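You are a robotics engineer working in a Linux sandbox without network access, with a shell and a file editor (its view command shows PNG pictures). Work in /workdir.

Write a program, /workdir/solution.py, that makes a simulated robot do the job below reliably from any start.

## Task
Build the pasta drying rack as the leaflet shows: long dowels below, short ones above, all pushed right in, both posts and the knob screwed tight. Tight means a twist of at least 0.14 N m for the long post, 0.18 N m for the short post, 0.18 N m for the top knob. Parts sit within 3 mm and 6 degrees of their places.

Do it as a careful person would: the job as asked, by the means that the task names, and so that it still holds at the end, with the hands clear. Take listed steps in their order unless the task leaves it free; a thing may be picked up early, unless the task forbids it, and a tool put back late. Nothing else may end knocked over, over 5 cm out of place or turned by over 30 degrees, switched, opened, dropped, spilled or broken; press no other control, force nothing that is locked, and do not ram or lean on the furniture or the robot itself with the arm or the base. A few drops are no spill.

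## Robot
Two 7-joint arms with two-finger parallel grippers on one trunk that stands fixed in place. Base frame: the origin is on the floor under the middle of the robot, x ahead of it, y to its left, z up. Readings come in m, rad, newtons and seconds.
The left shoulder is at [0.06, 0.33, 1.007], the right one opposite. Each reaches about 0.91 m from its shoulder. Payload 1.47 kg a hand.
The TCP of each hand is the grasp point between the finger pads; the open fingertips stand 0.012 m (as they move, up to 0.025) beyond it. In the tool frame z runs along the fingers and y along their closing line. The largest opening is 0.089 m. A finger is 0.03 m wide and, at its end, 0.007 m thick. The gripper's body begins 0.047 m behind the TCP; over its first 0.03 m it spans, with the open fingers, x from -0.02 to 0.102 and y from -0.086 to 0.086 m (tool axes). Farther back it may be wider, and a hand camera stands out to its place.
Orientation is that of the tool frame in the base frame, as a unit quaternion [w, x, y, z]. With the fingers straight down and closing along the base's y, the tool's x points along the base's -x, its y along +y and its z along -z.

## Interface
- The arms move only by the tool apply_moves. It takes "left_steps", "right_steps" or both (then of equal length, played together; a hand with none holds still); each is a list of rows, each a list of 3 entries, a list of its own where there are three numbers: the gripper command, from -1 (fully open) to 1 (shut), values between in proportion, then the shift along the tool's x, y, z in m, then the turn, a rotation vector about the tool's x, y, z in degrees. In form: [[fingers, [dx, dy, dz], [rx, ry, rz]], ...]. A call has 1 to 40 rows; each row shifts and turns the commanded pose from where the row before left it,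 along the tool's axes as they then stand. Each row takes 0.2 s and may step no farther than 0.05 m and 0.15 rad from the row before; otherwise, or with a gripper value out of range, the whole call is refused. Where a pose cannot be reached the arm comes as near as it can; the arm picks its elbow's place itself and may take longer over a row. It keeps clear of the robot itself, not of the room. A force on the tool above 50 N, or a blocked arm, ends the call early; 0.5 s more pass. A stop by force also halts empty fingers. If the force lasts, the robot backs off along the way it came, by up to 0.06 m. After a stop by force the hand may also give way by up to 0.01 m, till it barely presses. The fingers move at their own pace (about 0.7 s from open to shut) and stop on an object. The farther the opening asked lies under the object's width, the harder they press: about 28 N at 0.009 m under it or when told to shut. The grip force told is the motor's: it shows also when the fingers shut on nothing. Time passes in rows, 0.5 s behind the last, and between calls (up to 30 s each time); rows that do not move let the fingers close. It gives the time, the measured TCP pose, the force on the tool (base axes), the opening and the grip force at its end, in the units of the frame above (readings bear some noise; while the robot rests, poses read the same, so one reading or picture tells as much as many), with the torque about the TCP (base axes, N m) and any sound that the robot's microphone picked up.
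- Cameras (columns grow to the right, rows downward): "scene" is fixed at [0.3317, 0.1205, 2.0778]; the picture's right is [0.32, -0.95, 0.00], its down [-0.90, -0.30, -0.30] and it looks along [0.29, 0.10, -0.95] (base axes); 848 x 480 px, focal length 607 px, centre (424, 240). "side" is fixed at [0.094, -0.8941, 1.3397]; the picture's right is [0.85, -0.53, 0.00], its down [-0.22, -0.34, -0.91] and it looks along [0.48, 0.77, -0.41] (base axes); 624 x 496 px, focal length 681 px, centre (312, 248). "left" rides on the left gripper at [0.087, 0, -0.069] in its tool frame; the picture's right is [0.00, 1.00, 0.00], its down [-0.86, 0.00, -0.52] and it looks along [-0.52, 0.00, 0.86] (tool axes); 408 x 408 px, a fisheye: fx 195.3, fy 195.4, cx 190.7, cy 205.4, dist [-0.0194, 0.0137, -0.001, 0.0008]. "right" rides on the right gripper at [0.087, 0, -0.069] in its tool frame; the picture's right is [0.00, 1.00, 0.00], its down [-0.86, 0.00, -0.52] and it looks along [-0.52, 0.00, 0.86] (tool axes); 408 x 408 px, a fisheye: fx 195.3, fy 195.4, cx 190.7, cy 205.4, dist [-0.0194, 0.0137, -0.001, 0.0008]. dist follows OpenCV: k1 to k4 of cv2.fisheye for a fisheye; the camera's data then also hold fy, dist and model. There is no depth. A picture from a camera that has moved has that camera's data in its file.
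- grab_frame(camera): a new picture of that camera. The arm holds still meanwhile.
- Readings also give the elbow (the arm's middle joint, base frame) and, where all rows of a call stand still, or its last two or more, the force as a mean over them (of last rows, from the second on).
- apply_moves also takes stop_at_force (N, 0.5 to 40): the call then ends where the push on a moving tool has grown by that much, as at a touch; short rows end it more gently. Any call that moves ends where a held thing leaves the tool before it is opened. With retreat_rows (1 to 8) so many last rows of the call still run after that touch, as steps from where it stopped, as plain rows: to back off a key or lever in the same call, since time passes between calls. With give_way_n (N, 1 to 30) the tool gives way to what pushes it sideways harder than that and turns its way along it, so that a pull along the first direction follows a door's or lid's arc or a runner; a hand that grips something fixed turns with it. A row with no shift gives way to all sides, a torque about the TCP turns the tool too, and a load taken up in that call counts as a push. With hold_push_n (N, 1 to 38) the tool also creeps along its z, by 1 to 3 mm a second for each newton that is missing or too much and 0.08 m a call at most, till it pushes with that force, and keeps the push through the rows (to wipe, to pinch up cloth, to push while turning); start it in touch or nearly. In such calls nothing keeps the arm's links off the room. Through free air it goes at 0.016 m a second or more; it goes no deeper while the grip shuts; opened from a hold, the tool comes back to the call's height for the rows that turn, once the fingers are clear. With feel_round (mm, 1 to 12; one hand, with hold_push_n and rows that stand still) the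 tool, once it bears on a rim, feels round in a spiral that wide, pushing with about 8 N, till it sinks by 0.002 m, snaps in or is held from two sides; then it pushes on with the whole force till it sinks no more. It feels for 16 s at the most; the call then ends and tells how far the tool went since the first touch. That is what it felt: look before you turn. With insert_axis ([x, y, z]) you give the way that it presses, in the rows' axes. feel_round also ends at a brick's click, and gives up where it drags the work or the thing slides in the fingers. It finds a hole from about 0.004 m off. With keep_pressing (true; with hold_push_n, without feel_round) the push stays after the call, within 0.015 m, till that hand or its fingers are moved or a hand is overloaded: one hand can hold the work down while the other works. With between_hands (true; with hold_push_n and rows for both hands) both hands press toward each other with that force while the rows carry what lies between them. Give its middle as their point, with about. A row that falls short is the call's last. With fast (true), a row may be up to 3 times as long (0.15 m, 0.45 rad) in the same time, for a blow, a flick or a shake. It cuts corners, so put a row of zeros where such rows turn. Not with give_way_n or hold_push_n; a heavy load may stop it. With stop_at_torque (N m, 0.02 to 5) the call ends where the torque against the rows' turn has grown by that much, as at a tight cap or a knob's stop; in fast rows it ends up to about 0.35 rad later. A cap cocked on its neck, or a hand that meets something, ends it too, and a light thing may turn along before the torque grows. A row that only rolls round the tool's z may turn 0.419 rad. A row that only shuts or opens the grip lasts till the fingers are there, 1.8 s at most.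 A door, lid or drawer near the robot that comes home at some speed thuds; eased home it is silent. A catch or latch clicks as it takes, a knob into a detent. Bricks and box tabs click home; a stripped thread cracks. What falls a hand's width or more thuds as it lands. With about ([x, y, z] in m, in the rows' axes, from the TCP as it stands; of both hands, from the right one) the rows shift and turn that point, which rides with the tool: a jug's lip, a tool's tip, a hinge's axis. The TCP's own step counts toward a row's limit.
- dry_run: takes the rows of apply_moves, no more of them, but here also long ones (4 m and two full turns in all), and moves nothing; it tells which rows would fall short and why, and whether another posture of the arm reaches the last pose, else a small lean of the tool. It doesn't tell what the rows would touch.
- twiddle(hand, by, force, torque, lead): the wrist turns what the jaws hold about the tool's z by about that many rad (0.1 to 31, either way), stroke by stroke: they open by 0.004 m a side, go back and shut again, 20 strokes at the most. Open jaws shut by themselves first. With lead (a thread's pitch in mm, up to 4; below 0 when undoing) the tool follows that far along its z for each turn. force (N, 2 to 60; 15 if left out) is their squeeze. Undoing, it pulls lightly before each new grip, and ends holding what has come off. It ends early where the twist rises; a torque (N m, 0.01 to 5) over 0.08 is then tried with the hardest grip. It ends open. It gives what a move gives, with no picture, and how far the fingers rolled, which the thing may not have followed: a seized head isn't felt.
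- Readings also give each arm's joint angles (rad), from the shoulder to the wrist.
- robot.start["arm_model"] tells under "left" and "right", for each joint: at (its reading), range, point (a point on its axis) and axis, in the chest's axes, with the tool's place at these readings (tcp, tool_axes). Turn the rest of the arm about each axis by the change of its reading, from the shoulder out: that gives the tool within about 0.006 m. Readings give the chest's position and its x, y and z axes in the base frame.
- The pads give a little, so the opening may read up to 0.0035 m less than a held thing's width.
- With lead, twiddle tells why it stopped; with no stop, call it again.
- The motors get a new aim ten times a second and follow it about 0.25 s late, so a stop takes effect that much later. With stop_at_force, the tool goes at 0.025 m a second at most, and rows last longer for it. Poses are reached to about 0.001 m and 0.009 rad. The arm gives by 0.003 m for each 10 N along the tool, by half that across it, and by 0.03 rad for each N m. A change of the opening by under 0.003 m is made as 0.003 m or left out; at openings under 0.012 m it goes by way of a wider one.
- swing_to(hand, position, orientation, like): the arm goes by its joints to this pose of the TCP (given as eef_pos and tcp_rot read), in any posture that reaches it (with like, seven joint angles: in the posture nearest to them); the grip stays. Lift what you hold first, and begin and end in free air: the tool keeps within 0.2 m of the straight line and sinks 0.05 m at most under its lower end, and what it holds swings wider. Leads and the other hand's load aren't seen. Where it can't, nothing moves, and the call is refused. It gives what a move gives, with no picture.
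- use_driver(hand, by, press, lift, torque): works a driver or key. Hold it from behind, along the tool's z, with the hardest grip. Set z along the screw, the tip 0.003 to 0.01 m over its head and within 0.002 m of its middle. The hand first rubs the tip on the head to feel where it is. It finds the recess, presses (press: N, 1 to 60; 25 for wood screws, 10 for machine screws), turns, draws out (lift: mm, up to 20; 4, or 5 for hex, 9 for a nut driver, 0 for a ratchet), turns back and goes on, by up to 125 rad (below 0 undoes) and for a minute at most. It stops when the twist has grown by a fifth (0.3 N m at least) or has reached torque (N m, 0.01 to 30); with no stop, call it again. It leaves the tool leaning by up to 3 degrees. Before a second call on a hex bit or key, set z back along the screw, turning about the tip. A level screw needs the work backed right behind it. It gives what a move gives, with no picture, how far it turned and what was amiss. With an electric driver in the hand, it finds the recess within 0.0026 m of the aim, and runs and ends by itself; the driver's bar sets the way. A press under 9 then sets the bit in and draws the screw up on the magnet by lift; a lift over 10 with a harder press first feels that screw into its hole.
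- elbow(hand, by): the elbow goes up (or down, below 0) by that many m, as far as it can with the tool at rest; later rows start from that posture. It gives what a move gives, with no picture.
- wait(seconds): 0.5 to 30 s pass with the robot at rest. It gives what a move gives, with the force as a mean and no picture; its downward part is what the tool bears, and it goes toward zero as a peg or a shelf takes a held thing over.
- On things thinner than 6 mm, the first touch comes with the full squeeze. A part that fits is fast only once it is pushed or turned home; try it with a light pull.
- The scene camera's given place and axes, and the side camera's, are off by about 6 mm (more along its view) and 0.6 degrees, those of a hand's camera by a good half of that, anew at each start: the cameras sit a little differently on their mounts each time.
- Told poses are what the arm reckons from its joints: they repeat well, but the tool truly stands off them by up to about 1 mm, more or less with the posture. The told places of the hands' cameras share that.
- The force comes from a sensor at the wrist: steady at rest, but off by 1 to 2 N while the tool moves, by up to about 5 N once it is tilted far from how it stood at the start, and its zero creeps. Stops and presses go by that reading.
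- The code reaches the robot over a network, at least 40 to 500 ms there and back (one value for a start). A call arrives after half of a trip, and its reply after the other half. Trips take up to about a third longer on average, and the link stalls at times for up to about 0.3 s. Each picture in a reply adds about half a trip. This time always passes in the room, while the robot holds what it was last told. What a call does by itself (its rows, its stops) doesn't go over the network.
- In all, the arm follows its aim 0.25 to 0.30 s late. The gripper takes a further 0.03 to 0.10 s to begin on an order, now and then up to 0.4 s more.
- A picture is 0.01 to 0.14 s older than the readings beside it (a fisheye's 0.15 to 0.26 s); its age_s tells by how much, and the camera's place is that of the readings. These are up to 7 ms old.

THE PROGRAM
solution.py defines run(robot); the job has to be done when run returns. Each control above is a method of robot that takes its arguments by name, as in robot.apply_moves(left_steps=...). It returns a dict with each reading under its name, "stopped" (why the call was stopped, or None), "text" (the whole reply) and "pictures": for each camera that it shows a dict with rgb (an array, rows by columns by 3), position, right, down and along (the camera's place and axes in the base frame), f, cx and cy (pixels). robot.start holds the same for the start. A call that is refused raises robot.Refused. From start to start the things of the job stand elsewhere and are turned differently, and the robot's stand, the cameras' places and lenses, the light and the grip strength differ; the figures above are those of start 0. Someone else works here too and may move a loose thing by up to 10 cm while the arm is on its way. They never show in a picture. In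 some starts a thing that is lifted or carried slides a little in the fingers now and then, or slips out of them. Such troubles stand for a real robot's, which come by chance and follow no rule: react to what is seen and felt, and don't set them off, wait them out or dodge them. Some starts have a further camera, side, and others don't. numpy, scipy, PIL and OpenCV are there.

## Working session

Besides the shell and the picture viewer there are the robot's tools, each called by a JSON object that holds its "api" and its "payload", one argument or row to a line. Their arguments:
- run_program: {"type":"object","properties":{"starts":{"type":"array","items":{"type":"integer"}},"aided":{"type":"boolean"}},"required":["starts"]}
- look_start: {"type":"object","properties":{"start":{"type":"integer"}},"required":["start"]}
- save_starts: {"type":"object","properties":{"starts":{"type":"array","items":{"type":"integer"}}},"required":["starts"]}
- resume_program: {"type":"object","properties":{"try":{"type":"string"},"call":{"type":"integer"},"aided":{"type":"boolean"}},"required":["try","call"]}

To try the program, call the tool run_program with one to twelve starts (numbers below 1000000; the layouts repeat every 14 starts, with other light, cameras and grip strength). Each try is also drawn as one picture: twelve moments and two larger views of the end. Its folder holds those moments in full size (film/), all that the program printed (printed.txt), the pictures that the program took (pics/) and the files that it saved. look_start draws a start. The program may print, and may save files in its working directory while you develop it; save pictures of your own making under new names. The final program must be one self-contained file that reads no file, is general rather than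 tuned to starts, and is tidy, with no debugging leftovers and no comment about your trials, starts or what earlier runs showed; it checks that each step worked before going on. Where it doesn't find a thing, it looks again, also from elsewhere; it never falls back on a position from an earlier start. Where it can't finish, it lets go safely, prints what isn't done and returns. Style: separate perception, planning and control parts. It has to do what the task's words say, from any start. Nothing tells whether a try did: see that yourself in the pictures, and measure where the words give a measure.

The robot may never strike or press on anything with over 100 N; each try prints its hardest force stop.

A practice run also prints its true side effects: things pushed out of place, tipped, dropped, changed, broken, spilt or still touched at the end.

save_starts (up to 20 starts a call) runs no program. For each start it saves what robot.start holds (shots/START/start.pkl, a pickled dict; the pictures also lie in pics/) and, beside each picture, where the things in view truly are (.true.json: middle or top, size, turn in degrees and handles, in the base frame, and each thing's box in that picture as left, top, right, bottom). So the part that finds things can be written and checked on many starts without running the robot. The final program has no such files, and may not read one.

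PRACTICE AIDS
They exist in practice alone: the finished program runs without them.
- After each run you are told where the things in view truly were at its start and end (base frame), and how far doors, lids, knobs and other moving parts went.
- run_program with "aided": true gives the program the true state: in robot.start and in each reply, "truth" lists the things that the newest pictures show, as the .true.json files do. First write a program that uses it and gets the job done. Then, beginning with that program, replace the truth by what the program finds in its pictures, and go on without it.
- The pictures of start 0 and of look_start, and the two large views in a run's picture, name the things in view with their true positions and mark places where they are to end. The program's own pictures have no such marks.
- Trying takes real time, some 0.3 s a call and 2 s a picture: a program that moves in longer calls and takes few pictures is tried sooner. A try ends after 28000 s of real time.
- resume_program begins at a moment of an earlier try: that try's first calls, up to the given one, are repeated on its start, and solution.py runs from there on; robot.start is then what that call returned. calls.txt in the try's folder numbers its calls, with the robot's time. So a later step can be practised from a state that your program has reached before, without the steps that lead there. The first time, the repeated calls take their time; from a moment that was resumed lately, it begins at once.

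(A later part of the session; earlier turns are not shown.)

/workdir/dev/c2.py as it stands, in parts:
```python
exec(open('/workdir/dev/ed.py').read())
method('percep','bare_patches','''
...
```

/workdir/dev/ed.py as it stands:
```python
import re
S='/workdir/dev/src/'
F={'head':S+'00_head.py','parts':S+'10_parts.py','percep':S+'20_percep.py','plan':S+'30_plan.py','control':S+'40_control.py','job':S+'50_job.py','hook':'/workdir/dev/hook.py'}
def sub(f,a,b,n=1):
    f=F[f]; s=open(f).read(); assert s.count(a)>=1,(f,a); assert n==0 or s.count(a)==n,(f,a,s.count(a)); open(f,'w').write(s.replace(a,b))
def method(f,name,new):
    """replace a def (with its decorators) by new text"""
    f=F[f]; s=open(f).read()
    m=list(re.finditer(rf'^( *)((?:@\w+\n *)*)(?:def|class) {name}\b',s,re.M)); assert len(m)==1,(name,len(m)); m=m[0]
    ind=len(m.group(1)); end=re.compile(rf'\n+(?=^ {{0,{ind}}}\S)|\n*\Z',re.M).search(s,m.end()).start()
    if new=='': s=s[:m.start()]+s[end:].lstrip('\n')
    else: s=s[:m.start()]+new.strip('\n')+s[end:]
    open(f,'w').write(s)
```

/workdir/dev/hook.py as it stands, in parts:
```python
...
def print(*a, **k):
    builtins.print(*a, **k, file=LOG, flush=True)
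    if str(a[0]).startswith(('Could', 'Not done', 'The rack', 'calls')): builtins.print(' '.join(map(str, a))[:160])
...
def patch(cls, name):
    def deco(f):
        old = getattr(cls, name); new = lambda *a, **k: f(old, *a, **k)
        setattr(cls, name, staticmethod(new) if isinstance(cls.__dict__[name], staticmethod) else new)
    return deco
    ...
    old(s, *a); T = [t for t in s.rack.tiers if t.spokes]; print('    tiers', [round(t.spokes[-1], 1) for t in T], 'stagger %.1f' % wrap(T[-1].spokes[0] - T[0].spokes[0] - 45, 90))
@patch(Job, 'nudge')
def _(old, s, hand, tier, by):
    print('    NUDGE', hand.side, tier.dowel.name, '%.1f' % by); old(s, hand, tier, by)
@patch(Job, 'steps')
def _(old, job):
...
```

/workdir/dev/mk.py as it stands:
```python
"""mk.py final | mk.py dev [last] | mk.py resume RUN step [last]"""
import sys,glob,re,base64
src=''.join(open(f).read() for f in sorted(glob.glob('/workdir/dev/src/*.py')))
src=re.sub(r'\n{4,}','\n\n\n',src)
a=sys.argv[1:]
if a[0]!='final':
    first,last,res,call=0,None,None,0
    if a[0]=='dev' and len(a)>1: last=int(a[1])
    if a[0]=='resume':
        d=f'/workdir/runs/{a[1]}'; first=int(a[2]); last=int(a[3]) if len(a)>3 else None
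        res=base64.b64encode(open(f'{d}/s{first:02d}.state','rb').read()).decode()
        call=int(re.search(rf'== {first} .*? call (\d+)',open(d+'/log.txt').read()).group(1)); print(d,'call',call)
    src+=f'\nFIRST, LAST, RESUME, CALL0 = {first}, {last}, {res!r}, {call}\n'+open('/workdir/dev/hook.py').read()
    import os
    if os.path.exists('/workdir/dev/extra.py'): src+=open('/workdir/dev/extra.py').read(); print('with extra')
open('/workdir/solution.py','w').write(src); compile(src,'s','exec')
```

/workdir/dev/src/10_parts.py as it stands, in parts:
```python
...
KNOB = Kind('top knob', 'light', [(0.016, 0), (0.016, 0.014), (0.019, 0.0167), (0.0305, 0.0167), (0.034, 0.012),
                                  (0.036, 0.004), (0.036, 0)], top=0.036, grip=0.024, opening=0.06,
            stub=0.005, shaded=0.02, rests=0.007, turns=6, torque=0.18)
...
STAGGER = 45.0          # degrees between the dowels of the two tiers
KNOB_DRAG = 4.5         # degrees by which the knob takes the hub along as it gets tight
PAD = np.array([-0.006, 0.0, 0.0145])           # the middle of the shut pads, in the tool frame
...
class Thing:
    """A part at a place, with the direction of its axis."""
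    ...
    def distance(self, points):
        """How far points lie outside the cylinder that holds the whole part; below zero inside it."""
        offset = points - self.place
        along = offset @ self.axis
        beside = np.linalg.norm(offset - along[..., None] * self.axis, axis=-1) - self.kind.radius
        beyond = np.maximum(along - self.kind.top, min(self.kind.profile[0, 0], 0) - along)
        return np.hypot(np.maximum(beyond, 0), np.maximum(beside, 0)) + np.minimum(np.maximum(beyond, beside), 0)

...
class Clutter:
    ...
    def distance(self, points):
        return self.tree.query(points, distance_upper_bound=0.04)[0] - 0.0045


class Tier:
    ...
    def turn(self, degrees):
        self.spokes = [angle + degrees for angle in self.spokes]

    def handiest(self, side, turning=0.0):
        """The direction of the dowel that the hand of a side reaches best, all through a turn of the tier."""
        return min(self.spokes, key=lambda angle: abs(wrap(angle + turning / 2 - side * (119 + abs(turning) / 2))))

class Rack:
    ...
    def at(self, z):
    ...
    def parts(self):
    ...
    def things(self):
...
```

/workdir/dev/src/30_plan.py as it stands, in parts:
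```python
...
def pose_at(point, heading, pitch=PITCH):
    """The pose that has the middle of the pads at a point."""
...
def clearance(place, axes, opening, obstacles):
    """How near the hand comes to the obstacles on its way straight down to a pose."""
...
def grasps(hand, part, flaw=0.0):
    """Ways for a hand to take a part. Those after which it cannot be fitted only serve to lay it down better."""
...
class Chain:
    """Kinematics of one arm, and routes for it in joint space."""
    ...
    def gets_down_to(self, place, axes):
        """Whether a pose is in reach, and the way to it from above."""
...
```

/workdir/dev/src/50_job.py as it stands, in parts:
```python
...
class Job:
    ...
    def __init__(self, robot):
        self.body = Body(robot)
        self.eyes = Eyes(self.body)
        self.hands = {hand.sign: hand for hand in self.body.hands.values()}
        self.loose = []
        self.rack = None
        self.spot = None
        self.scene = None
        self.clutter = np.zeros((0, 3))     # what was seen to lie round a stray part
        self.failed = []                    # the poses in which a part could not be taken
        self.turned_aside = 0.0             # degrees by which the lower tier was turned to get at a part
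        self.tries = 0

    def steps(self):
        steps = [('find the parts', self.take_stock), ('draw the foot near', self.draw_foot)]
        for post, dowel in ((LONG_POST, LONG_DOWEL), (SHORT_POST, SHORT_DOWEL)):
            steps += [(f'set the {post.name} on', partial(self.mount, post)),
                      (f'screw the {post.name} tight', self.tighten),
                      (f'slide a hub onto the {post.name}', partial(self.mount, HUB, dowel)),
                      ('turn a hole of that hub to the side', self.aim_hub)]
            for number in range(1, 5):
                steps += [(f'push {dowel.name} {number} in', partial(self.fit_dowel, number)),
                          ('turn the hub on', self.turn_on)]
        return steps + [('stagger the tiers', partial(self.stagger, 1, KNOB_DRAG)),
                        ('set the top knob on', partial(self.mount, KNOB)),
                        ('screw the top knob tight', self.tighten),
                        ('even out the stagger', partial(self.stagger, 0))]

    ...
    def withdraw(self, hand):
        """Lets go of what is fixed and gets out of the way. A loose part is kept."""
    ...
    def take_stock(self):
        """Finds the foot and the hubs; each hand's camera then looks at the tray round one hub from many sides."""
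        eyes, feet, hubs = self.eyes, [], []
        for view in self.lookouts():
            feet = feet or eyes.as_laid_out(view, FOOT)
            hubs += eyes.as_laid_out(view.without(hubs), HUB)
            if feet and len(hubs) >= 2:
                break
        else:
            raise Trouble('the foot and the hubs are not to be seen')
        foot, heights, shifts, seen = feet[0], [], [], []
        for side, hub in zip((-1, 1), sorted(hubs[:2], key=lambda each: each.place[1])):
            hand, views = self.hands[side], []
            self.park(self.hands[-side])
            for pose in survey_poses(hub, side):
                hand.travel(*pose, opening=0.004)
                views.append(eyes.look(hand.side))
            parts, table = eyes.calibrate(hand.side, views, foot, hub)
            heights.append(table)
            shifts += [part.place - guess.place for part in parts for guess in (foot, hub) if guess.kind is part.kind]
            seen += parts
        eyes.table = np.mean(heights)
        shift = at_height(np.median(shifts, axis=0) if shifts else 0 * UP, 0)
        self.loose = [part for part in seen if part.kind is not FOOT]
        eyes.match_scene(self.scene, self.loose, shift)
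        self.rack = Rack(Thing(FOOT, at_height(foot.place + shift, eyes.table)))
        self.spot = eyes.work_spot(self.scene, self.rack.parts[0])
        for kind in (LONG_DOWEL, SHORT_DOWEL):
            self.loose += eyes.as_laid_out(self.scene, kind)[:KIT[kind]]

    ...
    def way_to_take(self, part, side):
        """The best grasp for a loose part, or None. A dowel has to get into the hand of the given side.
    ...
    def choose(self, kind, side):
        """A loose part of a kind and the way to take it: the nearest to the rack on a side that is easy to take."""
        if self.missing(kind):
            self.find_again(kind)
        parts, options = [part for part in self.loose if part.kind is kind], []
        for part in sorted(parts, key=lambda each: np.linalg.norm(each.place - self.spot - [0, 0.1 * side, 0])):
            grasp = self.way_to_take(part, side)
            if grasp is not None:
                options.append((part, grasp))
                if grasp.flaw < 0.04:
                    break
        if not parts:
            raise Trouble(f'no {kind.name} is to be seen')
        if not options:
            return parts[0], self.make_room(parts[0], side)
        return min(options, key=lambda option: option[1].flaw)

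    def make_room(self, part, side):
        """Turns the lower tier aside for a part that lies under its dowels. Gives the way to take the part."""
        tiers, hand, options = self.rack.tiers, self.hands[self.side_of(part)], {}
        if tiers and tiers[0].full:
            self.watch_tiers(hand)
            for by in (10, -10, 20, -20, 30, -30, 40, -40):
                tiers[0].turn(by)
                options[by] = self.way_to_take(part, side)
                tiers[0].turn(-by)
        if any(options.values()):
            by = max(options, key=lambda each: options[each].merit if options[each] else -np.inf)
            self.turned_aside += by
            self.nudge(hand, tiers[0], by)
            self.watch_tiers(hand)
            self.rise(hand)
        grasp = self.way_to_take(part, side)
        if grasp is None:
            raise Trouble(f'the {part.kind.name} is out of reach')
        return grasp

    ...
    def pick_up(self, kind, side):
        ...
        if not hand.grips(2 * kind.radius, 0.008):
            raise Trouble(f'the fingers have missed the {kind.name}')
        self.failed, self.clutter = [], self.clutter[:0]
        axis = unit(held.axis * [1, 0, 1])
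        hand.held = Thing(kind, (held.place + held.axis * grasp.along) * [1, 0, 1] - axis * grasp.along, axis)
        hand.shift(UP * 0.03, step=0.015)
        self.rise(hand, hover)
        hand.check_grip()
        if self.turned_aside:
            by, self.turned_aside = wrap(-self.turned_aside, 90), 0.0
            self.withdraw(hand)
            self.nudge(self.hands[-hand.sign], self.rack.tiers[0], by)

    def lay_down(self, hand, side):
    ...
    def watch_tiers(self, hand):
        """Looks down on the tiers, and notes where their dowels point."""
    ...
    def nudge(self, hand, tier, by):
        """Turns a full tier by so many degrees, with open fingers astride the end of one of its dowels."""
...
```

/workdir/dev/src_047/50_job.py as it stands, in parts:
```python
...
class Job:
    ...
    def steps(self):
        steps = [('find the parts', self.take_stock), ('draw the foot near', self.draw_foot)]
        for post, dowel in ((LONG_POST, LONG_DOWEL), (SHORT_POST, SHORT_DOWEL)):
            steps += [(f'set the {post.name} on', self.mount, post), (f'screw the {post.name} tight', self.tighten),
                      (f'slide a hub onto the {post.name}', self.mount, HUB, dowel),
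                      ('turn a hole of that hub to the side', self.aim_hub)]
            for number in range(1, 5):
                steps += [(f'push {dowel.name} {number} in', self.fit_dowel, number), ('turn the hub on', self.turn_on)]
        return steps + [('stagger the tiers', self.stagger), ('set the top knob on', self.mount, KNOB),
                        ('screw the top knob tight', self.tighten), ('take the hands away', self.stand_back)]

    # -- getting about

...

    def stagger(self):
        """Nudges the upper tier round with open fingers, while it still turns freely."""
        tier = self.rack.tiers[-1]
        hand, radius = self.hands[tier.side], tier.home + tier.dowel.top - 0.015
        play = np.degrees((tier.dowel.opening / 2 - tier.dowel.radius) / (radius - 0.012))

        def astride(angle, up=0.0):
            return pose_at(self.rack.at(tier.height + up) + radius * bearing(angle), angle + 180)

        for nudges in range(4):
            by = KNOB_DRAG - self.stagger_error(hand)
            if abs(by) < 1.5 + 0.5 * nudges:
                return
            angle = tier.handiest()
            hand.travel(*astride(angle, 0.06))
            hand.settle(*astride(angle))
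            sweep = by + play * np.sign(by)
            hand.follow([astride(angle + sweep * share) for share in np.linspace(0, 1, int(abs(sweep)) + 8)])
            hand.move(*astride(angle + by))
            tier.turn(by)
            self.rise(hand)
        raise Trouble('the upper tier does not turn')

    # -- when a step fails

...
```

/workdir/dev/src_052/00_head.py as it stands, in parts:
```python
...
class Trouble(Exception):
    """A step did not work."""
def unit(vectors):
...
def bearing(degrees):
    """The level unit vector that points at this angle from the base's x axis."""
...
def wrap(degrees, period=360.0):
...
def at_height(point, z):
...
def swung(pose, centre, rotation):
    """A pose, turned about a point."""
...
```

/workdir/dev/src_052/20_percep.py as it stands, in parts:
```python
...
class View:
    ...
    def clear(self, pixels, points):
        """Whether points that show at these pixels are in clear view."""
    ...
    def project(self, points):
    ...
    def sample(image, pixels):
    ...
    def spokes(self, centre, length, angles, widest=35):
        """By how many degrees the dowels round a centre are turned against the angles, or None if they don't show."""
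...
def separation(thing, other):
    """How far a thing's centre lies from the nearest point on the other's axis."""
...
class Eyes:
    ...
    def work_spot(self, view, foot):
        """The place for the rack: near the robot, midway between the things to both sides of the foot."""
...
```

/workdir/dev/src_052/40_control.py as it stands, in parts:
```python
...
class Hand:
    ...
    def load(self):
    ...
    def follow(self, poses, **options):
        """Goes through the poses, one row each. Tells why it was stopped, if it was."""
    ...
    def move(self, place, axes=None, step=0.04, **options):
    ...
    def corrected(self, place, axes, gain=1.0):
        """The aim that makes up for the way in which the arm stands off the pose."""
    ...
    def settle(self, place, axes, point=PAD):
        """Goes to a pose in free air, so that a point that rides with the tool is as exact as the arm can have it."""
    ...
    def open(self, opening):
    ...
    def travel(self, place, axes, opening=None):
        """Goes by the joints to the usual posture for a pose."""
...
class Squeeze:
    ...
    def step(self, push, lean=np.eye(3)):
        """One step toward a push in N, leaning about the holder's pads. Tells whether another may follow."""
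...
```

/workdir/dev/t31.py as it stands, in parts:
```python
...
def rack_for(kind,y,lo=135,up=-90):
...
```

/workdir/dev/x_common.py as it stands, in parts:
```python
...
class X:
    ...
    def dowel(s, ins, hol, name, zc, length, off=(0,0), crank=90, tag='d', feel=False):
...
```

```bash
cd /workdir && sleep 20; cat /tmp/a0 | tail -9; (timeout 300 python dev/t34.py 16 2 > /tmp/a2 &) ; timeout 300 python dev/t34.py 16 1 > /tmp/a1; sleep 20; cat /tmp/a1 /tmp/a2; for r in 052_start1000 052_start1001 052_start8 052_start12 ; do grep -E "stagger" runs/$r/log.txt | tr '\n' ' ' | cut -c1-300; echo; done; grep -n "def bare_patches" -A16 dev/src/20_percep.py;  grep -n "def within_reach" -A12 dev/src/20_percep.py
```

```text
   r 0.19 a 26 ax -97 (0, -0.045) [-30, -45, -60, -75]
   r 0.11 a 55 ax 63 (0, -0.045) [-30, -75]
   r 0.12 a 41 ax -127 (0, -0.045) [-45]
   r 0.14 a 119 ax -7 (0, -0.045) [-15, -45, -60]
   r 0.17 a 6 ax 112 None []
   r 0.14 a 23 ax 122 (0, -0.045) []
   r 0.12 a -39 ax 54 (0, 0.045) []
   r 0.13 a -98 ax -151 (0, 0.045) [-15, -60]
   r 0.12 a 31 ax -26 None []
   r 0.11 a 55 ax 63 (0, -0.045) [-15, -30, -45]
   r 0.12 a 41 ax -127 (0, -0.045) [-15, -30, -45, -60]
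   r 0.12 a -39 ax 54 (0, 0.045) [-45, -60, -75]
short dowel [0.8 1.  1. ]
   r 0.19 a 26 ax -97 (0, 0.045) [-30, -45, -60, -75]
   r 0.11 a 55 ax 63 (0, -0.045) [-15, -30, -45, -75]
   r 0.12 a 41 ax -127 None [-30, -45]
   r 0.14 a 23 ax 122 (0, 0.045) [-30, -45, -60, -75]
   r 0.12 a -39 ax 54 (0, 0.045) [-45, -60, -75]
short post [0.7 0.9 1. ]
== 26 stagger the tiers call 1054 t 1462 cpu 17     stagger 7.4     stagger 2.8 == 29 even out the stagger call 1177 t 1663 cpu 18     stagger -0.5 

== 26 stagger the tiers call 1113 t 1275 cpu 18     stagger 7.9     stagger 4.0 == 29 even out the stagger call 1236 t 1449 cpu 19     stagger -0.8 

== 26 stagger the tiers call 1590 t 2124 cpu 49     stagger 8.4     stagger 2.0     stagger 3.5 Not done: set the top knob on; screw the top knob tight; even out the stagger 

== 26 stagger the tiers call 1226 t 1454 cpu 19     stagger 0.8     stagger 5.2 Not done: set the top knob on; screw the top knob tight; even out the stagger 

417:    def bare_patches(self, view, near):
418-        """Even patches of the table or of a tray that are long enough for a dowel, the best first.
419-        Each is given by its middle and the direction of its length."""
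420-        places = grid(WORK_X + np.arange(0.02, 0.21, 0.02), near[1] + np.arange(-0.4, 0.4, 0.02), self.table)
421-        patch, found = grid(np.linspace(-0.08, 0.08, 33), np.linspace(-0.03, 0.03, 13), 0), []
422-        for heading in range(-180, 180, 45):
423-            points = places[:, None] + patch @ turn('z', heading).T
424-            colours = np.log(view.sample(view.rgb, view.project(points)) + 20)
425-            uneven = np.linalg.norm(colours - np.median(colours, axis=1, keepdims=True), axis=2)
426-            costs = np.percentile(uneven, 97, axis=1) + 0.5 * np.linalg.norm(places - near, axis=1)
427-            on_table = self.within_reach(points).all(axis=1)
428-            found += [(cost, place, heading) for cost, place in zip(costs[on_table], places[on_table])]
429-        return [each[1:] for each in sorted(found, key=lambda each: each[0])[:400]]
430-
431-    def uprights(self, views, table, allowed):
432-        """The posts and the knob, where they stand in their trays. From above they look alike, so all views count.
433-        A short post's outline nearly suits a long one too, so the longer part is favoured."""
322:    def within_reach(self, places):
323-        """Which of the places lie on the table and near enough to a shoulder."""
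324-        flat = places[..., :2]
325-        good = np.any([np.linalg.norm(flat - hand.chain.shoulder[:2], axis=-1) < 0.9
326-                       for hand in self.body.hands.values()], axis=0)
327-        for corner, following in zip(self.table_edge, np.roll(self.table_edge, -1, axis=0)):
328-            along = unit(following - corner)
329-            good &= (flat - corner) @ [-along[1], along[0]] > 0.025
330-        return good
331-
332-    def near(self, centre, radius):
333-        """A test for places that are within reach and near a centre."""
334-        return lambda places: (np.linalg.norm((places - centre)[..., :2], axis=-1) < radius) & self.within_reach(places)
```

```bash
cd /workdir
cat > /tmp/e.py <<'E'
exec(open('/workdir/dev/ed.py').read())
sub('job','''        self.turned_aside = 0.0             # degrees by which the lower tier was turned to get at a part
''','')
sub('job','''        if self.turned_aside:
            by, self.turned_aside = wrap(-self.turned_aside, 90), 0.0
            self.withdraw(hand)
            self.nudge(self.hands[-hand.sign], self.rack.tiers[0], by)
''','')
sub('job','''        self.spot = None
''','''        self.spot = None                    # where the rack is built
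        self.spots = []                     # where else it could be
''')
sub('job','''        self.spot = eyes.work_spot(self.scene, self.rack.parts[0])
''','''        self.spot = eyes.work_spot(self.scene, self.rack.parts[0])
        self.spots = [self.spot + [0, aside, 0] for aside in (0, 0.045, -0.045)]
''')
sub('job','''            return parts[0], self.make_room(parts[0], side)
''','''            self.make_room(parts[0], side)
            raise Trouble(f'the {kind.name} is out of reach')
''')
method('job','make_room','''
    def make_room(self, part, side):
        """Picks another spot for the rack, at which its dowels keep the fingers from a part no longer."""
        rack, here, best = self.rack, self.rack.place, -np.inf
        for spot in self.spots:
            rack.place = at_height(spot, here[2])
            grasp = self.way_to_take(part, side)
            if grasp is not None and grasp.merit > best and rack.parts[0].distance(part.centre) > 0:
                self.spot, best = spot, grasp.merit
        rack.place = here
''')
method('job','nudge','')
method('job','stagger','''
    def stagger(self):
        """Nudges the upper tier round with open fingers, till it is a little short of the middle between the lower
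        dowels; the knob takes it the rest of the way. The lower tier is left alone, as the posts would turn with it."""
        lower, upper = self.rack.tiers
        hand, radius = self.hands[upper.side], upper.home + upper.dowel.top - 0.015
        play = np.degrees((upper.dowel.opening / 2 - upper.dowel.radius) / (radius - 0.012))

        def astride(angle, above=0.0):
            return pose_at(self.rack.at(upper.height + above) + radius * bearing(angle), angle + 180)

        for nudges in range(4):
            self.watch_tiers(hand)
            by = wrap(lower.spokes[0] + STAGGER + KNOB_DRAG - upper.spokes[0], 90)
            if abs(by) < 1.5 + 0.5 * nudges:
                return
            angle, sweep = upper.handiest(hand.sign, by), by + play * np.sign(by)
            hand.travel(*astride(angle, 0.06))
            hand.settle(*astride(angle))
            hand.follow([astride(angle + sweep * share) for share in np.linspace(0, 1, int(abs(sweep)) + 8)])
            hand.move(*astride(angle + by))
            upper.turn(by)
        raise Trouble('the upper tier does not turn')
''')
sub('job','''        return steps + [('stagger the tiers', partial(self.stagger, 1, KNOB_DRAG)),
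                        ('set the top knob on', partial(self.mount, KNOB)),
                        ('screw the top knob tight', self.tighten),
                        ('even out the stagger', partial(self.stagger, 0))]''','''        return steps + [('stagger the tiers', self.stagger),
                        ('set the top knob on', partial(self.mount, KNOB)),
                        ('see that the tiers are still staggered', self.stagger),
                        ('screw the top knob tight', self.tighten)]''')
sub('hook','''@patch(Job, 'nudge')
def _(old, s, hand, tier, by):
    print('    NUDGE', hand.side, tier.dowel.name, '%.1f' % by); old(s, hand, tier, by)
''','''@patch(Job, 'make_room')
def _(old, s, *a):
    old(s, *a); print('    ROOM spot', s.spot * 1000)
''')
E
python /tmp/e.py; grep -n "KNOB_DRAG" dev/src/*; python - <<'E'
import re,glob
src=''.join(open(f).read() for f in sorted(glob.glob('/workdir/dev/src/*.py')))
for i,l in enumerate(src.split('\n')):
    if len(l)>120: print(i,len(l),l)
import ast,collections
t=ast.parse(src); names=collections.Counter(re.findall(r'\b\w+\b',src))
for n in ast.walk(t):
    if isinstance(n,(ast.FunctionDef,ast.ClassDef)) and names[n.name]<2 and not n.name.startswith('__'): print('unused',n.name)
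    if isinstance(n,ast.Name) and isinstance(n.ctx,ast.Store) and names[n.id]<2: print('unused',n.id)
    if isinstance(n,ast.Attribute) and isinstance(n.ctx,ast.Store) and names[n.attr]<2: print('unused',n.attr)
    if isinstance(n,ast.FunctionDef):
        st={x.id for x in ast.walk(n) if isinstance(x,ast.Name) and isinstance(x.ctx,ast.Store)}|{a.arg for a in n.args.args}
        ld={x.id for x in ast.walk(n) if isinstance(x,ast.Name) and isinstance(x.ctx,ast.Load)}
        for v in st-ld-{'_'}: print('unused local',n.name,v)
E
sed -n 300,572p dev/src/20_percep.py
```

```text
dev/src/10_parts.py:52:KNOB_DRAG = 4.5         # degrees by which the knob takes the hub along as it gets tight
dev/src/50_job.py:730:            by = wrap(lower.spokes[0] + STAGGER + KNOB_DRAG - upper.spokes[0], 90)
421 121         offset = steps[6 + best] + 0.25 * np.clip((before - after) / np.minimum(before - 2 * here + after, -1e-3), -2, 2)
444 121                 inner, outer = (group[:, None] + self.project(points + across * gap) - middle for gap in (-0.004, 0.004))
452 124             if score > 0.3 and len(things) < 16 and all(separation(thing, other) > kind.radius + 0.005 for other in things):
479 121         return np.array([(clear * (self.sample(wood, inner) - self.sample(wood, outer))).sum(axis=1), clear.sum(axis=1)])
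783 121         free = (view.sample(view.green.astype(np.float32), view.project(places)) > 0.5) | (foot.distance(places) < 0.012)
1279 127     the other hand keeps in line with a pose, giving a little to the side. Notes the way gone and the force after each step."""
1302 123         place, axes = swung((self.begin - self.out * (self.way[-1] + stride), self.axes), anchor + anchor_axes @ PAD, lean)
1305 121             aims = {hand: hand.corrected(place, axes), holder: holder.corrected(anchor + self.out * stride, anchor_axes)}
unused run
unused local uprights self
        self.body = body
        self.mounts = {camera: np.zeros(6) for camera in ('scene', 'left', 'right')}
        self.lifts = dict.fromkeys(self.mounts, 0.0)    # how much higher than told each camera is over the rack
        self.table = TABLE_GUESS
        self.table_edge = None
        self.sweeps = {}

    def look(self, camera):
        picture = self.body.picture(camera)
        hands = self.body.hands.values() if camera in self.body.hands else []
        picture = dict(picture, position=np.array(picture['position']) + UP * self.lifts[camera])
        return View(picture, self.mounts[camera], [(*hand.pose, hand.width) for hand in hands])

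    def find_table(self, view):
        green = cv2.morphologyEx(view.green.astype(np.uint8), cv2.MORPH_OPEN, np.ones((3, 3), np.uint8))
        count, labels, sizes, _ = cv2.connectedComponentsWithStats(green)
        if count < 2:
            raise Trouble('the table is not in view')
        pixels = np.argwhere(labels == 1 + np.argmax(sizes[1:, cv2.CC_STAT_AREA]))[:, ::-1]
        corners = view.on_level(pixels, self.table)[:, :2].astype(np.float32)
        self.table_edge = cv2.approxPolyDP(cv2.convexHull(corners, clockwise=False), 0.004, True)[:, 0]

    def within_reach(self, places):
        """Which of the places lie on the table and near enough to a shoulder."""
        flat = places[..., :2]
        good = np.any([np.linalg.norm(flat - hand.chain.shoulder[:2], axis=-1) < 0.9
                       for hand in self.body.hands.values()], axis=0)
        for corner, following in zip(self.table_edge, np.roll(self.table_edge, -1, axis=0)):
            along = unit(following - corner)
            good &= (flat - corner) @ [-along[1], along[0]] > 0.025
        return good

    def near(self, centre, radius):
        """A test for places that are within reach and near a centre."""
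        return lambda places: (np.linalg.norm((places - centre)[..., :2], axis=-1) < radius) & self.within_reach(places)

    @staticmethod
    def confirmed(view, guesses, least=0.5):
        """Fits guesses to the picture. Gives those that it bears out, each once; a dowel must have its length."""
        things = []
        for thing in guesses:
            fit([thing], [view], [on_its_level(thing)])
            if thing.kind.lies:
                middle, length, whole = view.stretch(thing)
                if length > thing.kind.length + 0.015 or (whole and length < thing.kind.length - 0.015):
                    continue
                if whole:
                    thing.place = middle
                    fit([thing], [view], [on_its_level(thing)])
            if thing.support > least and all(separation(thing, other) > thing.kind.radius for other in things):
                things.append(thing)
        return things

    def as_laid_out(self, view, kind):
        """What seem to be parts of a kind, as they are laid out in their trays, the likeliest first."""
        level = self.table + kind.in_tray + kind.middle
        return self.confirmed(view, view.search(kind, level, self.within_reach, kind.lies))

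    def locate(self, view, guess, radius, least=0.5):
        """The part of the guessed kind that is nearest to the guess, or None."""
        found = view.search(guess.kind, guess.centre[2], self.near(guess.centre, radius), guess.lying)[:5]
        found = self.confirmed(view, found, least)
        best = max([thing.support for thing in found], default=0)
        return min((thing for thing in found if thing.support > best - 0.2),
                   key=lambda thing: np.linalg.norm(thing.centre - guess.centre), default=None)

    def track(self, view, guess, radius=0.13):
        """Like locate, for a part that most likely is still where it was."""
        found = self.confirmed(view, [guess.copy()], 0.7)
        found = found[0] if found else self.locate(view, guess, radius)
        return found and found.toward(guess.axis)

    def strays(self, view, kind, allowed):
        """What seem to be parts of a kind that lie or stand anyhow, the likeliest first."""
        things = []
        for lying in (True,) if kind.lies else (True, False):
            level = self.table + 0.005 + (kind.radius if lying else kind.middle)
            things += self.confirmed(view, view.search(kind, level, allowed, lying)[:8], 0.4)
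        return sorted(things, key=lambda thing: -thing.support)

    def pin_down(self, views, guess, alike):
        """Measures a stray part from several views; it may rest aslant on something. None if it is not there."""
        kind, things = guess.kind, []
        blanked = [view.without(alike) for view in views]
        for view in blanked:
            for found in self.strays(view, kind, self.near(guess.centre, 0.06))[:2]:
                sight = (found.centre - view.place) / (found.centre - view.place)[2]
                if found.lying:
                    axes = [sense * found.axis + slope * UP
                            for sense in ((1, -1) if kind.stub else (1,)) for slope in (-0.15, 0.0, 0.15)]
                else:
                    axes = [UP] + [UP + 0.3 * bearing(angle) for angle in range(0, 360, 60) if kind is HUB]
                for rise, axis in product((-0.003, 0.006, 0.015), unit(np.array(axes))):
                    things.append(Thing(kind, found.centre + rise * sight - axis * kind.middle, axis))
                    slack = 0.003 if axis[2] > 0.999 else 0.05
                    fit(things[-1:], blanked, [doubt((0.004, 0.004, 0.005), (slack, slack, 0.05))])
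            if any(thing.support > 0.8 for thing in things):
                break

        def long_enough(thing):
            return not kind.lies or max(view.stretch(thing)[1] for view in views) > kind.length - 0.025

        def merit(thing):
            stub = [thing.place + thing.axis * (kind.stub or kind.middle)]
            wood = [view.sample(view.wood[kind.wood], view.project(stub)) for view in views]
            return thing.support + 0.3 * np.mean(wood) * bool(kind.stub) + 0.06 * (thing.axis[2] > 0.999)

        return max((thing for thing in things if thing.support > 0.55 and long_enough(thing)), key=merit, default=None)

    def clutter(self, views, centre):
        """The points near a centre and a little over the table at which all views show light wood."""
        steps = np.arange(-0.12, 0.12, 0.004)
        points = at_height(centre, self.table) + grid(steps, steps, (0.012, 0.021, 0.03))
        clear = np.array([view.clear(view.project(points), points) for view in views])
        wood = np.array([view.sample(view.wood['light'], view.project(points)) for view in views])
        return points[(clear.sum(axis=0) > 1) & ((wood > 0.6) | ~clear).all(axis=0)]

    def bare_patches(self, view, near):
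        """Even patches of the table or of a tray that are long enough for a dowel, the best first.
        Each is given by its middle and the direction of its length."""
        places = grid(WORK_X + np.arange(0.02, 0.21, 0.02), near[1] + np.arange(-0.4, 0.4, 0.02), self.table)
        patch, found = grid(np.linspace(-0.08, 0.08, 33), np.linspace(-0.03, 0.03, 13), 0), []
        for heading in range(-180, 180, 45):
            points = places[:, None] + patch @ turn('z', heading).T
            colours = np.log(view.sample(view.rgb, view.project(points)) + 20)
            uneven = np.linalg.norm(colours - np.median(colours, axis=1, keepdims=True), axis=2)
            costs = np.percentile(uneven, 97, axis=1) + 0.5 * np.linalg.norm(places - near, axis=1)
            on_table = self.within_reach(points).all(axis=1)
            found += [(cost, place, heading) for cost, place in zip(costs[on_table], places[on_table])]
        return [each[1:] for each in sorted(found, key=lambda each: each[0])[:400]]

    def uprights(self, views, table, allowed):
        """The posts and the knob, where they stand in their trays. From above they look alike, so all views count.
        A short post's outline nearly suits a long one too, so the longer part is favoured."""
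        found, parts = [], []
        for kind in (LONG_POST, SHORT_POST, KNOB):
            for view in views:
                for thing in view.search(kind, table + kind.in_tray + kind.middle, allowed, False)[:1]:
                    fit([thing], views, [on_its_level(thing)])
                    found.append(thing)
        for thing in sorted(found, key=lambda each: -each.support - each.kind.length):
            if thing.support > 0.65 and all(thing.kind is not part.kind and separation(thing, part) > 0.02
                                            for part in parts):
                parts.append(thing)
        return parts

    def calibrate(self, camera, views, foot, hub):
        """Measures how a hand camera sits and how high the table is, from several views of the parts round a hub.
        Gives these parts and the height."""
        def adjust(parts, reach):
            if not parts:
                raise Trouble(f'the {camera} camera sees no parts')
            return fit(parts, views, [doubt((0.02, 0.02, 0.0002))] * len(parts), reach, self.mounts[camera], 0.03)

        def closest(guess):
            return max(views, key=lambda view: view.shows(guess) - 4 * np.linalg.norm(view.place - guess.centre))

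        parts = [self.locate(closest(guess), guess, 0.12) for guess in (foot, hub)]
        parts = [part for part in parts if part is not None]
        table = self.table + adjust(parts, 9)
        parts = [part for part in parts if part.support > 0.55] + self.uprights(views, table, self.near(hub.place, 0.3))
        table += adjust(parts, 4)
        self.sweeps[camera] = (views, parts)
        return parts, table

    def set_table(self, height):
        """Takes a better height of the table, and measures the hand cameras' mounts again with it."""
        self.table = height
        for camera, (views, parts) in self.sweeps.items():
            for part in parts:
                part.place[2] = height + part.kind.in_tray
            fit(parts, views, [doubt((0.02, 0.02, 0.0003))] * len(parts), 4, self.mounts[camera])
        self.sweeps = {}

    @staticmethod
    def match_scene(view, parts, shift):
        """Corrects the scene camera's mount, so that it shows parts where the hand cameras have measured them.
        They are off by about the given shift."""
        view.mount[:3] += shift @ view.told_axes
        fit([part.copy() for part in parts], [view], [doubt((0.001, 0.001, 0.0005))] * len(parts), 4, view.mount)

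    def level(self, camera, view, rack):
        """Corrects a camera's height, so that its slanting view shows the rack where it was seen from above."""
        places = np.array([rack.place, self.rack_place(view, rack)])
        true, seen = np.linalg.norm((places - view.place)[:, :2], axis=1)
        self.lifts[camera] += np.clip((view.place - rack.handle.centre)[2] * (true / seen - 1), -0.005, 0.005)

    def work_spot(self, view, foot):
        """The place for the rack: near the robot, midway between the things to both sides of the foot."""
        x = np.linspace(WORK_X - 0.04, WORK_X + 0.08, 13)
        y = foot.place[1] + np.arange(-0.25, 0.25, 0.005)
        places = np.stack([*np.meshgrid(x, y), np.full((len(y), len(x)), self.table)], -1)
        free = (view.sample(view.green.astype(np.float32), view.project(places)) > 0.5) | (foot.distance(places) < 0.012)
        room = [np.abs(y[free.mean(axis=1) < 0.6] - each).min(initial=0.13) for each in y]
        return np.array([WORK_X, y[np.argmax(np.minimum(room, 0.13) - 0.2 * np.abs(y - foot.place[1]))], self.table])

    def rack_place(self, view, rack, by_stud=False):
        """Measures where the rack stands: by its uppermost part, or by its foot where that doesn't show."""
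        view = view.without(hand.load for hand in self.body.hands.values() if hand.held)
        rack = copy.copy(rack)

        def measure(index, spread):
            things = rack.things
            part = things.pop(index)
            in_line = [thing for thing in things
                       if thing.kind.wood == part.kind.wood or thing.centre[2] > part.centre[2] - 0.001]
            fit([part], [view.without(in_line)], [doubt((spread, spread, 0.0003))])
            if part.support > 0.6:
                rack.place = at_height(part.place, rack.place[2])
            return part.support > 0.6

        uppermost = len(rack.stack) - 1
        if not measure(uppermost, 0.003):
            if not measure(0, 0.01):
                foot = self.locate(view, rack.parts[0], 0.13, least=0.35)
                rack.place = rack.place if foot is None else foot.place
                if not measure(0, 0.003):
                    raise Trouble('the rack is not where it was')
            measure(uppermost, 0.001)
        stud = view.stud(rack.at(rack.top)) if by_stud else None
        return rack.place if stud is None else at_height(stud, rack.place[2])

    @staticmethod
    def on_top(view, rack, kind):
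        """Whether a view from the side shows a new part of a kind on the rack."""
        part = Thing(kind, rack.at(rack.rest_for(kind)))
        fit([part], [view], [doubt((0.002, 0.002, 0.004))])
        return part.support > 0.5

    @staticmethod
    def newest_dowel(views, rack):
        """Measures how the newest dowel sits. The first view is from above; any other also shows how it hangs."""
        tier = rack.tiers[-1]
        level, views = rack.spoke(tier, tier.spokes[-1]), [view.without([rack.hub(tier)]) for view in views]
        middle, length, _ = views[0].stretch(level)
        place = middle + level.axis * (length / 2 - tier.dowel.top - 0.002)
        free = 3 if len(views) > 1 else 1
        guesses = [Thing(tier.dowel, place - UP * sag * tier.dowel.top, unit(level.axis - UP * sag))
                   for sag in (np.arange(-0.03, 0.15, 0.03) if len(views) > 1 else [0])]
        for guess in guesses:
            fit([guess], views, [doubt((0.004, 0.003, 0.001 * free), (0, 0.01 * free, 0.03), tier.spokes[-1])], reach=4)
        return max(guesses, key=lambda guess: guess.support)

    @staticmethod
    def measure_load(views, hand):
        """Measures how the part in the hand sits, from above and from the side. Between the pads it can slide,
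        and tilt about their closing line; either is believed only if it explains the pictures clearly better."""
        closing, known = hand.pose[1][:, 1], hand.load
        heading, pad = angle_of(np.cross(UP, closing)), hand.place + hand.pose[1] @ PAD
        along, across = np.meshgrid(np.arange(-0.036, 0.037, 0.003), np.arange(-0.012, 0.013, 0.003))

        def slid(tilt):
            swivel = rotation_matrix(closing * np.radians(tilt))
            guess = Thing(known.kind, pad + swivel @ (known.place - pad), swivel @ known.axis)
            shifts = along.reshape(-1, 1) * guess.axis + across.reshape(-1, 1) * np.cross(closing, guess.axis)
            contrast, count = sum(view.contrast(guess, shifts) for view in views)
            scores = contrast / np.maximum(count, 0.7 * count.max() + 1)
            guess.place += shifts[np.argmax(scores)]
            return scores.max(), guess

        straight = slid(0)[1]
        tilted = [guess for _, guess in sorted(map(slid, range(-24, 25, 3)), key=lambda each: -each[0])[:3]]
        for guess in tilted:
            fit([guess], views[1:], [doubt((0.004, 0.001, 0.004), (0, 0.05, 0), heading)])
        for guess in [straight] + tilted:
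            fit([guess], views, [doubt((0.004, 0.0005, 0.004), (0, 0.003, 0.005 * known.lying), heading)])
        fit([known], views, [doubt((0.002, 0.0005, 0.0007), (0, 0.003, 0.005 * known.lying), heading)])
        if straight.support > known.support + 0.15 * (np.linalg.norm(straight.place - known.place) < 0.003):
            known = straight
        tilted = max(tilted, key=lambda each: each.support)
        return tilted if tilted.support > max(known.support, straight.support) + 0.12 else known
```

```bash
cd /workdir && cat > /tmp/e.py <<'E'
exec(open('/workdir/dev/ed.py').read())
sub('percep',"""        offset = steps[6 + best] + 0.25 * np.clip((before - after) / np.minimum(before - 2 * here + after, -1e-3), -2, 2)
""","""        curvature = np.minimum(before - 2 * here + after, -1e-3)
        offset = steps[6 + best] + 0.25 * np.clip((before - after) / curvature, -2, 2)
""")
sub('percep',"""                inner, outer = (group[:, None] + self.project(points + across * gap) - middle for gap in (-0.004, 0.004))
""","""                inner, outer = (group[:, None] + self.project(points + across * gap) - middle
                                for gap in (-0.004, 0.004))
""")
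sub('percep',"""            if score > 0.3 and len(things) < 16 and all(separation(thing, other) > kind.radius + 0.005 for other in things):
""","""            if score < 0.3 or len(things) == 16:
                break
            if all(separation(thing, other) > kind.radius + 0.005 for other in things):
""")
sub('percep',"""        return np.array([(clear * (self.sample(wood, inner) - self.sample(wood, outer))).sum(axis=1), clear.sum(axis=1)])
""","""        return np.array([clear * (self.sample(wood, inner) - self.sample(wood, outer)), clear]).sum(axis=2)
""")
sub('percep',"""        free = (view.sample(view.green.astype(np.float32), view.project(places)) > 0.5) | (foot.distance(places) < 0.012)
""","""        bare = view.sample(view.green.astype(np.float32), view.project(places)) > 0.5
        free = bare | (foot.distance(places) < 0.012)
""")
sub('percep',"""    def uprights(self, views""","""    @staticmethod
    def uprights(views""")
sub('control',"""    the other hand keeps in line with a pose, giving a little to the side. Notes the way gone and the force after each step.\"\"\"""",
"""    the other hand keeps in line with a pose, giving a little to the side.
    The way gone and the force are noted after each step.\"\"\"""")
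sub('control',"""        place, axes = swung((self.begin - self.out * (self.way[-1] + stride), self.axes), anchor + anchor_axes @ PAD, lean)
""","""        ahead = self.begin - self.out * (self.way[-1] + stride)
        place, axes = swung((ahead, self.axes), anchor + anchor_axes @ PAD, lean)
""")
sub('control',"""            aims = {hand: hand.corrected(place, axes), holder: holder.corrected(anchor + self.out * stride, anchor_axes)}
""","""            aims = {hand: hand.corrected(place, axes),
                    holder: holder.corrected(anchor + self.out * stride, anchor_axes)}
""")
E
python /tmp/e.py; cat > dev/extra.py <<'E'

@patch(Job, 'steps')
def _(old, job):
    r = old(job); job.loose = []; job.spots = [job.spot + [0, a, 0] for a in (0, .045, -.045)]; return r
E
python dev/mk.py resume 052_start8 27; rm dev/extra.py
```

```text
/workdir/runs/052_start8 call 1612
with extra
```

{"api": "resume_program", "payload": {
  "try": "052_start8",
  "call": 1640,
  "aided": true
}}

```text
start 8: the program ran to its end; ended at 2257 s after 36 calls; force stops 0; side effects: none; picture: runs/054_start8/film.png
truly, at the start (base frame, m): drying rack foot middle [0.691, 0.124, 0.757], turned -77.0 degrees; hub middle [0.604, 0.346, 0.758], turned -87.0 degrees; long dowel middle [0.66, 0.414, 0.761], turned -87.0 degrees; long dowel middle [0.657, 0.454, 0.761], turned -87.0 degrees; long dowel middle [0.655, 0.494, 0.761], turned -87.0 degrees; long dowel middle [0.652, 0.534, 0.761], turned -87.0 degrees; hub middle [0.629, -0.053, 0.758], turned -94.0 degrees; short dowel middle [0.685, -0.122, 0.761], turned -94.0 degrees; short dowel middle [0.682, -0.162, 0.761], turned -94.0 degrees; short dowel middle [0.68, -0.202, 0.761], turned -94.0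 degrees; short dowel middle [0.677, -0.242, 0.761], turned -94.0 degrees; long post middle [0.788, 0.362, 0.816], turned -87.0 degrees; short post middle [0.813, -0.07, 0.795], turned -94.0 degrees; top knob middle [0.724, -0.064, 0.763], turned -94.0 degrees; grey rack tray middle [0.708, -0.148, 0.749], turned -94.0 degrees; blue rack tray middle [0.683, 0.441, 0.749], turned -87.0 degrees
truly, at the end (base frame, m): drying rack foot middle [0.598, 0.13, 0.757], turned -85.0 degrees; hub middle [0.598, 0.129, 0.88], turned 125.0 degrees; long dowel middle [0.671, 0.179, 0.878], turned 124.0 degrees; long dowel middle [0.649, 0.057, 0.879], turned 35.0 degrees; long dowel middle [0.527, 0.077, 0.878], turned -54.0 degrees; long dowel middle [0.547, 0.201, 0.879], turned -145.0 degrees; hub middle [0.599, 0.13, 0.968], turned -8.0 degrees; short dowel middle [0.531, 0.14, 0.966], turned -98.0 degrees; short dowel middle [0.666, 0.122, 0.968], turned 84.0 degrees; short dowel middle [0.592, 0.062, 0.967], turned 170.0 degrees; short dowel middle [0.608, 0.197, 0.968], turned 172.0 degrees; long post middle [0.598, 0.13, 0.834], turned -138.0 degrees; short post middle [0.598, 0.129, 0.943], turned 9.0 degrees; top knob middle [0.73, 0.024, 0.756], turned -58.0 degrees
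Could not set the top knob on: the top knob is out of reach.
Could not set the top knob on: the top knob is out of reach.
Could not set the top knob on: the top knob is out of reach.
Could not set the top knob on: the top knob is out of reach.
Could not set the top knob on: the top knob is out of reach.
Could not set the top knob on: the top knob is out of reach.
Not done: set the top knob on; see that the tiers are still staggered; screw the top knob tight
calls 1648 t 2256.4
```

```bash
cd /workdir; head -12 runs/054_start8/log.txt | cut -c1-200; cat > dev/t35.py <<'E'
src=open('/workdir/dev/t31.py').read().split('rng=np')[0]; exec(src)
st=pickle.load(open('/workdir/shots/8/start.pkl','rb')); HH={g:types.SimpleNamespace(chain=Chain(st,n),sign=g) for n,g in (('left',1),('right',-1))}
ax=unit(np.array([.98,.1,.16])); p=Thing(KNOB,np.array([.7361,.0236,.7621])-ax*KNOB.middle,ax)
for y in (.13,.1694):
    rack=rack_for(KNOB,y,125,-97); R=[]
    for g in [*grasps(HH[1],p),*grasps(HH[-1],p)]:
        pose=g.pose(p); R.append((round(clearance(*pose,g.opening,rack.things[1:])*1000),g.hand.sign,round(g.heading),round(g.pitch),round(g.flaw,2),g.hand.chain.gets_down_to(*pose)))
    print(y,sorted([r for r in R if r[-1]],reverse=True)[:4], sorted([r for r in R if not r[-1]],reverse=True)[:3])
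E
python dev/t35.py
```

```text
== 27 set the top knob on call 1612 t 0 cpu 0
    rack #1 [599 130] [0.  1.6]
   on #1 top knob sup 0.23 err [-127.7  110.9  246.6] TILT 75
    guess [726.7  24.  770.7] up 0.80   pin #5 top knob sup 0.80 err [-1.6 -2.5  2.3] lean 81.8 TILT 75
    axis [0.86, 0.49, 0.14] [735.3  25.4 759.4]
    ROOM spot [595.  124.4 739. ]
Could not set the top knob on: the top knob is out of reach.
== 27 set the top knob on call 1638 t 2227 cpu 6
    ROOM spot [595.  124.4 739. ]
Could not set the top knob on: the top knob is out of reach.
== 27 set the top knob on call 1640 t 2233 cpu 10
    ROOM spot [595.  124.4 739. ]
0.13 [(1, -1, 46, 15, 0.22, True), (0, 1, 6, 15, 0.21, True), (0, 1, -14, 15, 0.22, True), (-1, 1, 6, 45, 0.21, True)] [(27, 1, -174, 45, 0.23, False), (27, -1, -174, 45, 0.23, False), (20, 1, -174, 45, 0.21, False)]
0.1694 [(6, 1, -34, 15, 0.23, True), (3, 1, -34, 15, 0.22, True), (2, 1, -14, 15, 0.22, True), (1, 1, 26, 15, 0.21, True)] [(34, 1, -194, 45, 0.24, False), (34, 1, -214, 45, 0.25, False), (34, -1, -194, 45, 0.24, False)]
```

```bash
cd /workdir && ls dev/extra.py 2>&1; python dev/mk.py final && cp -r dev/src dev/src_055 && wc -l solution.py
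```

```text
ls: cannot access 'dev/extra.py': No such file or directory
2084 solution.py
```

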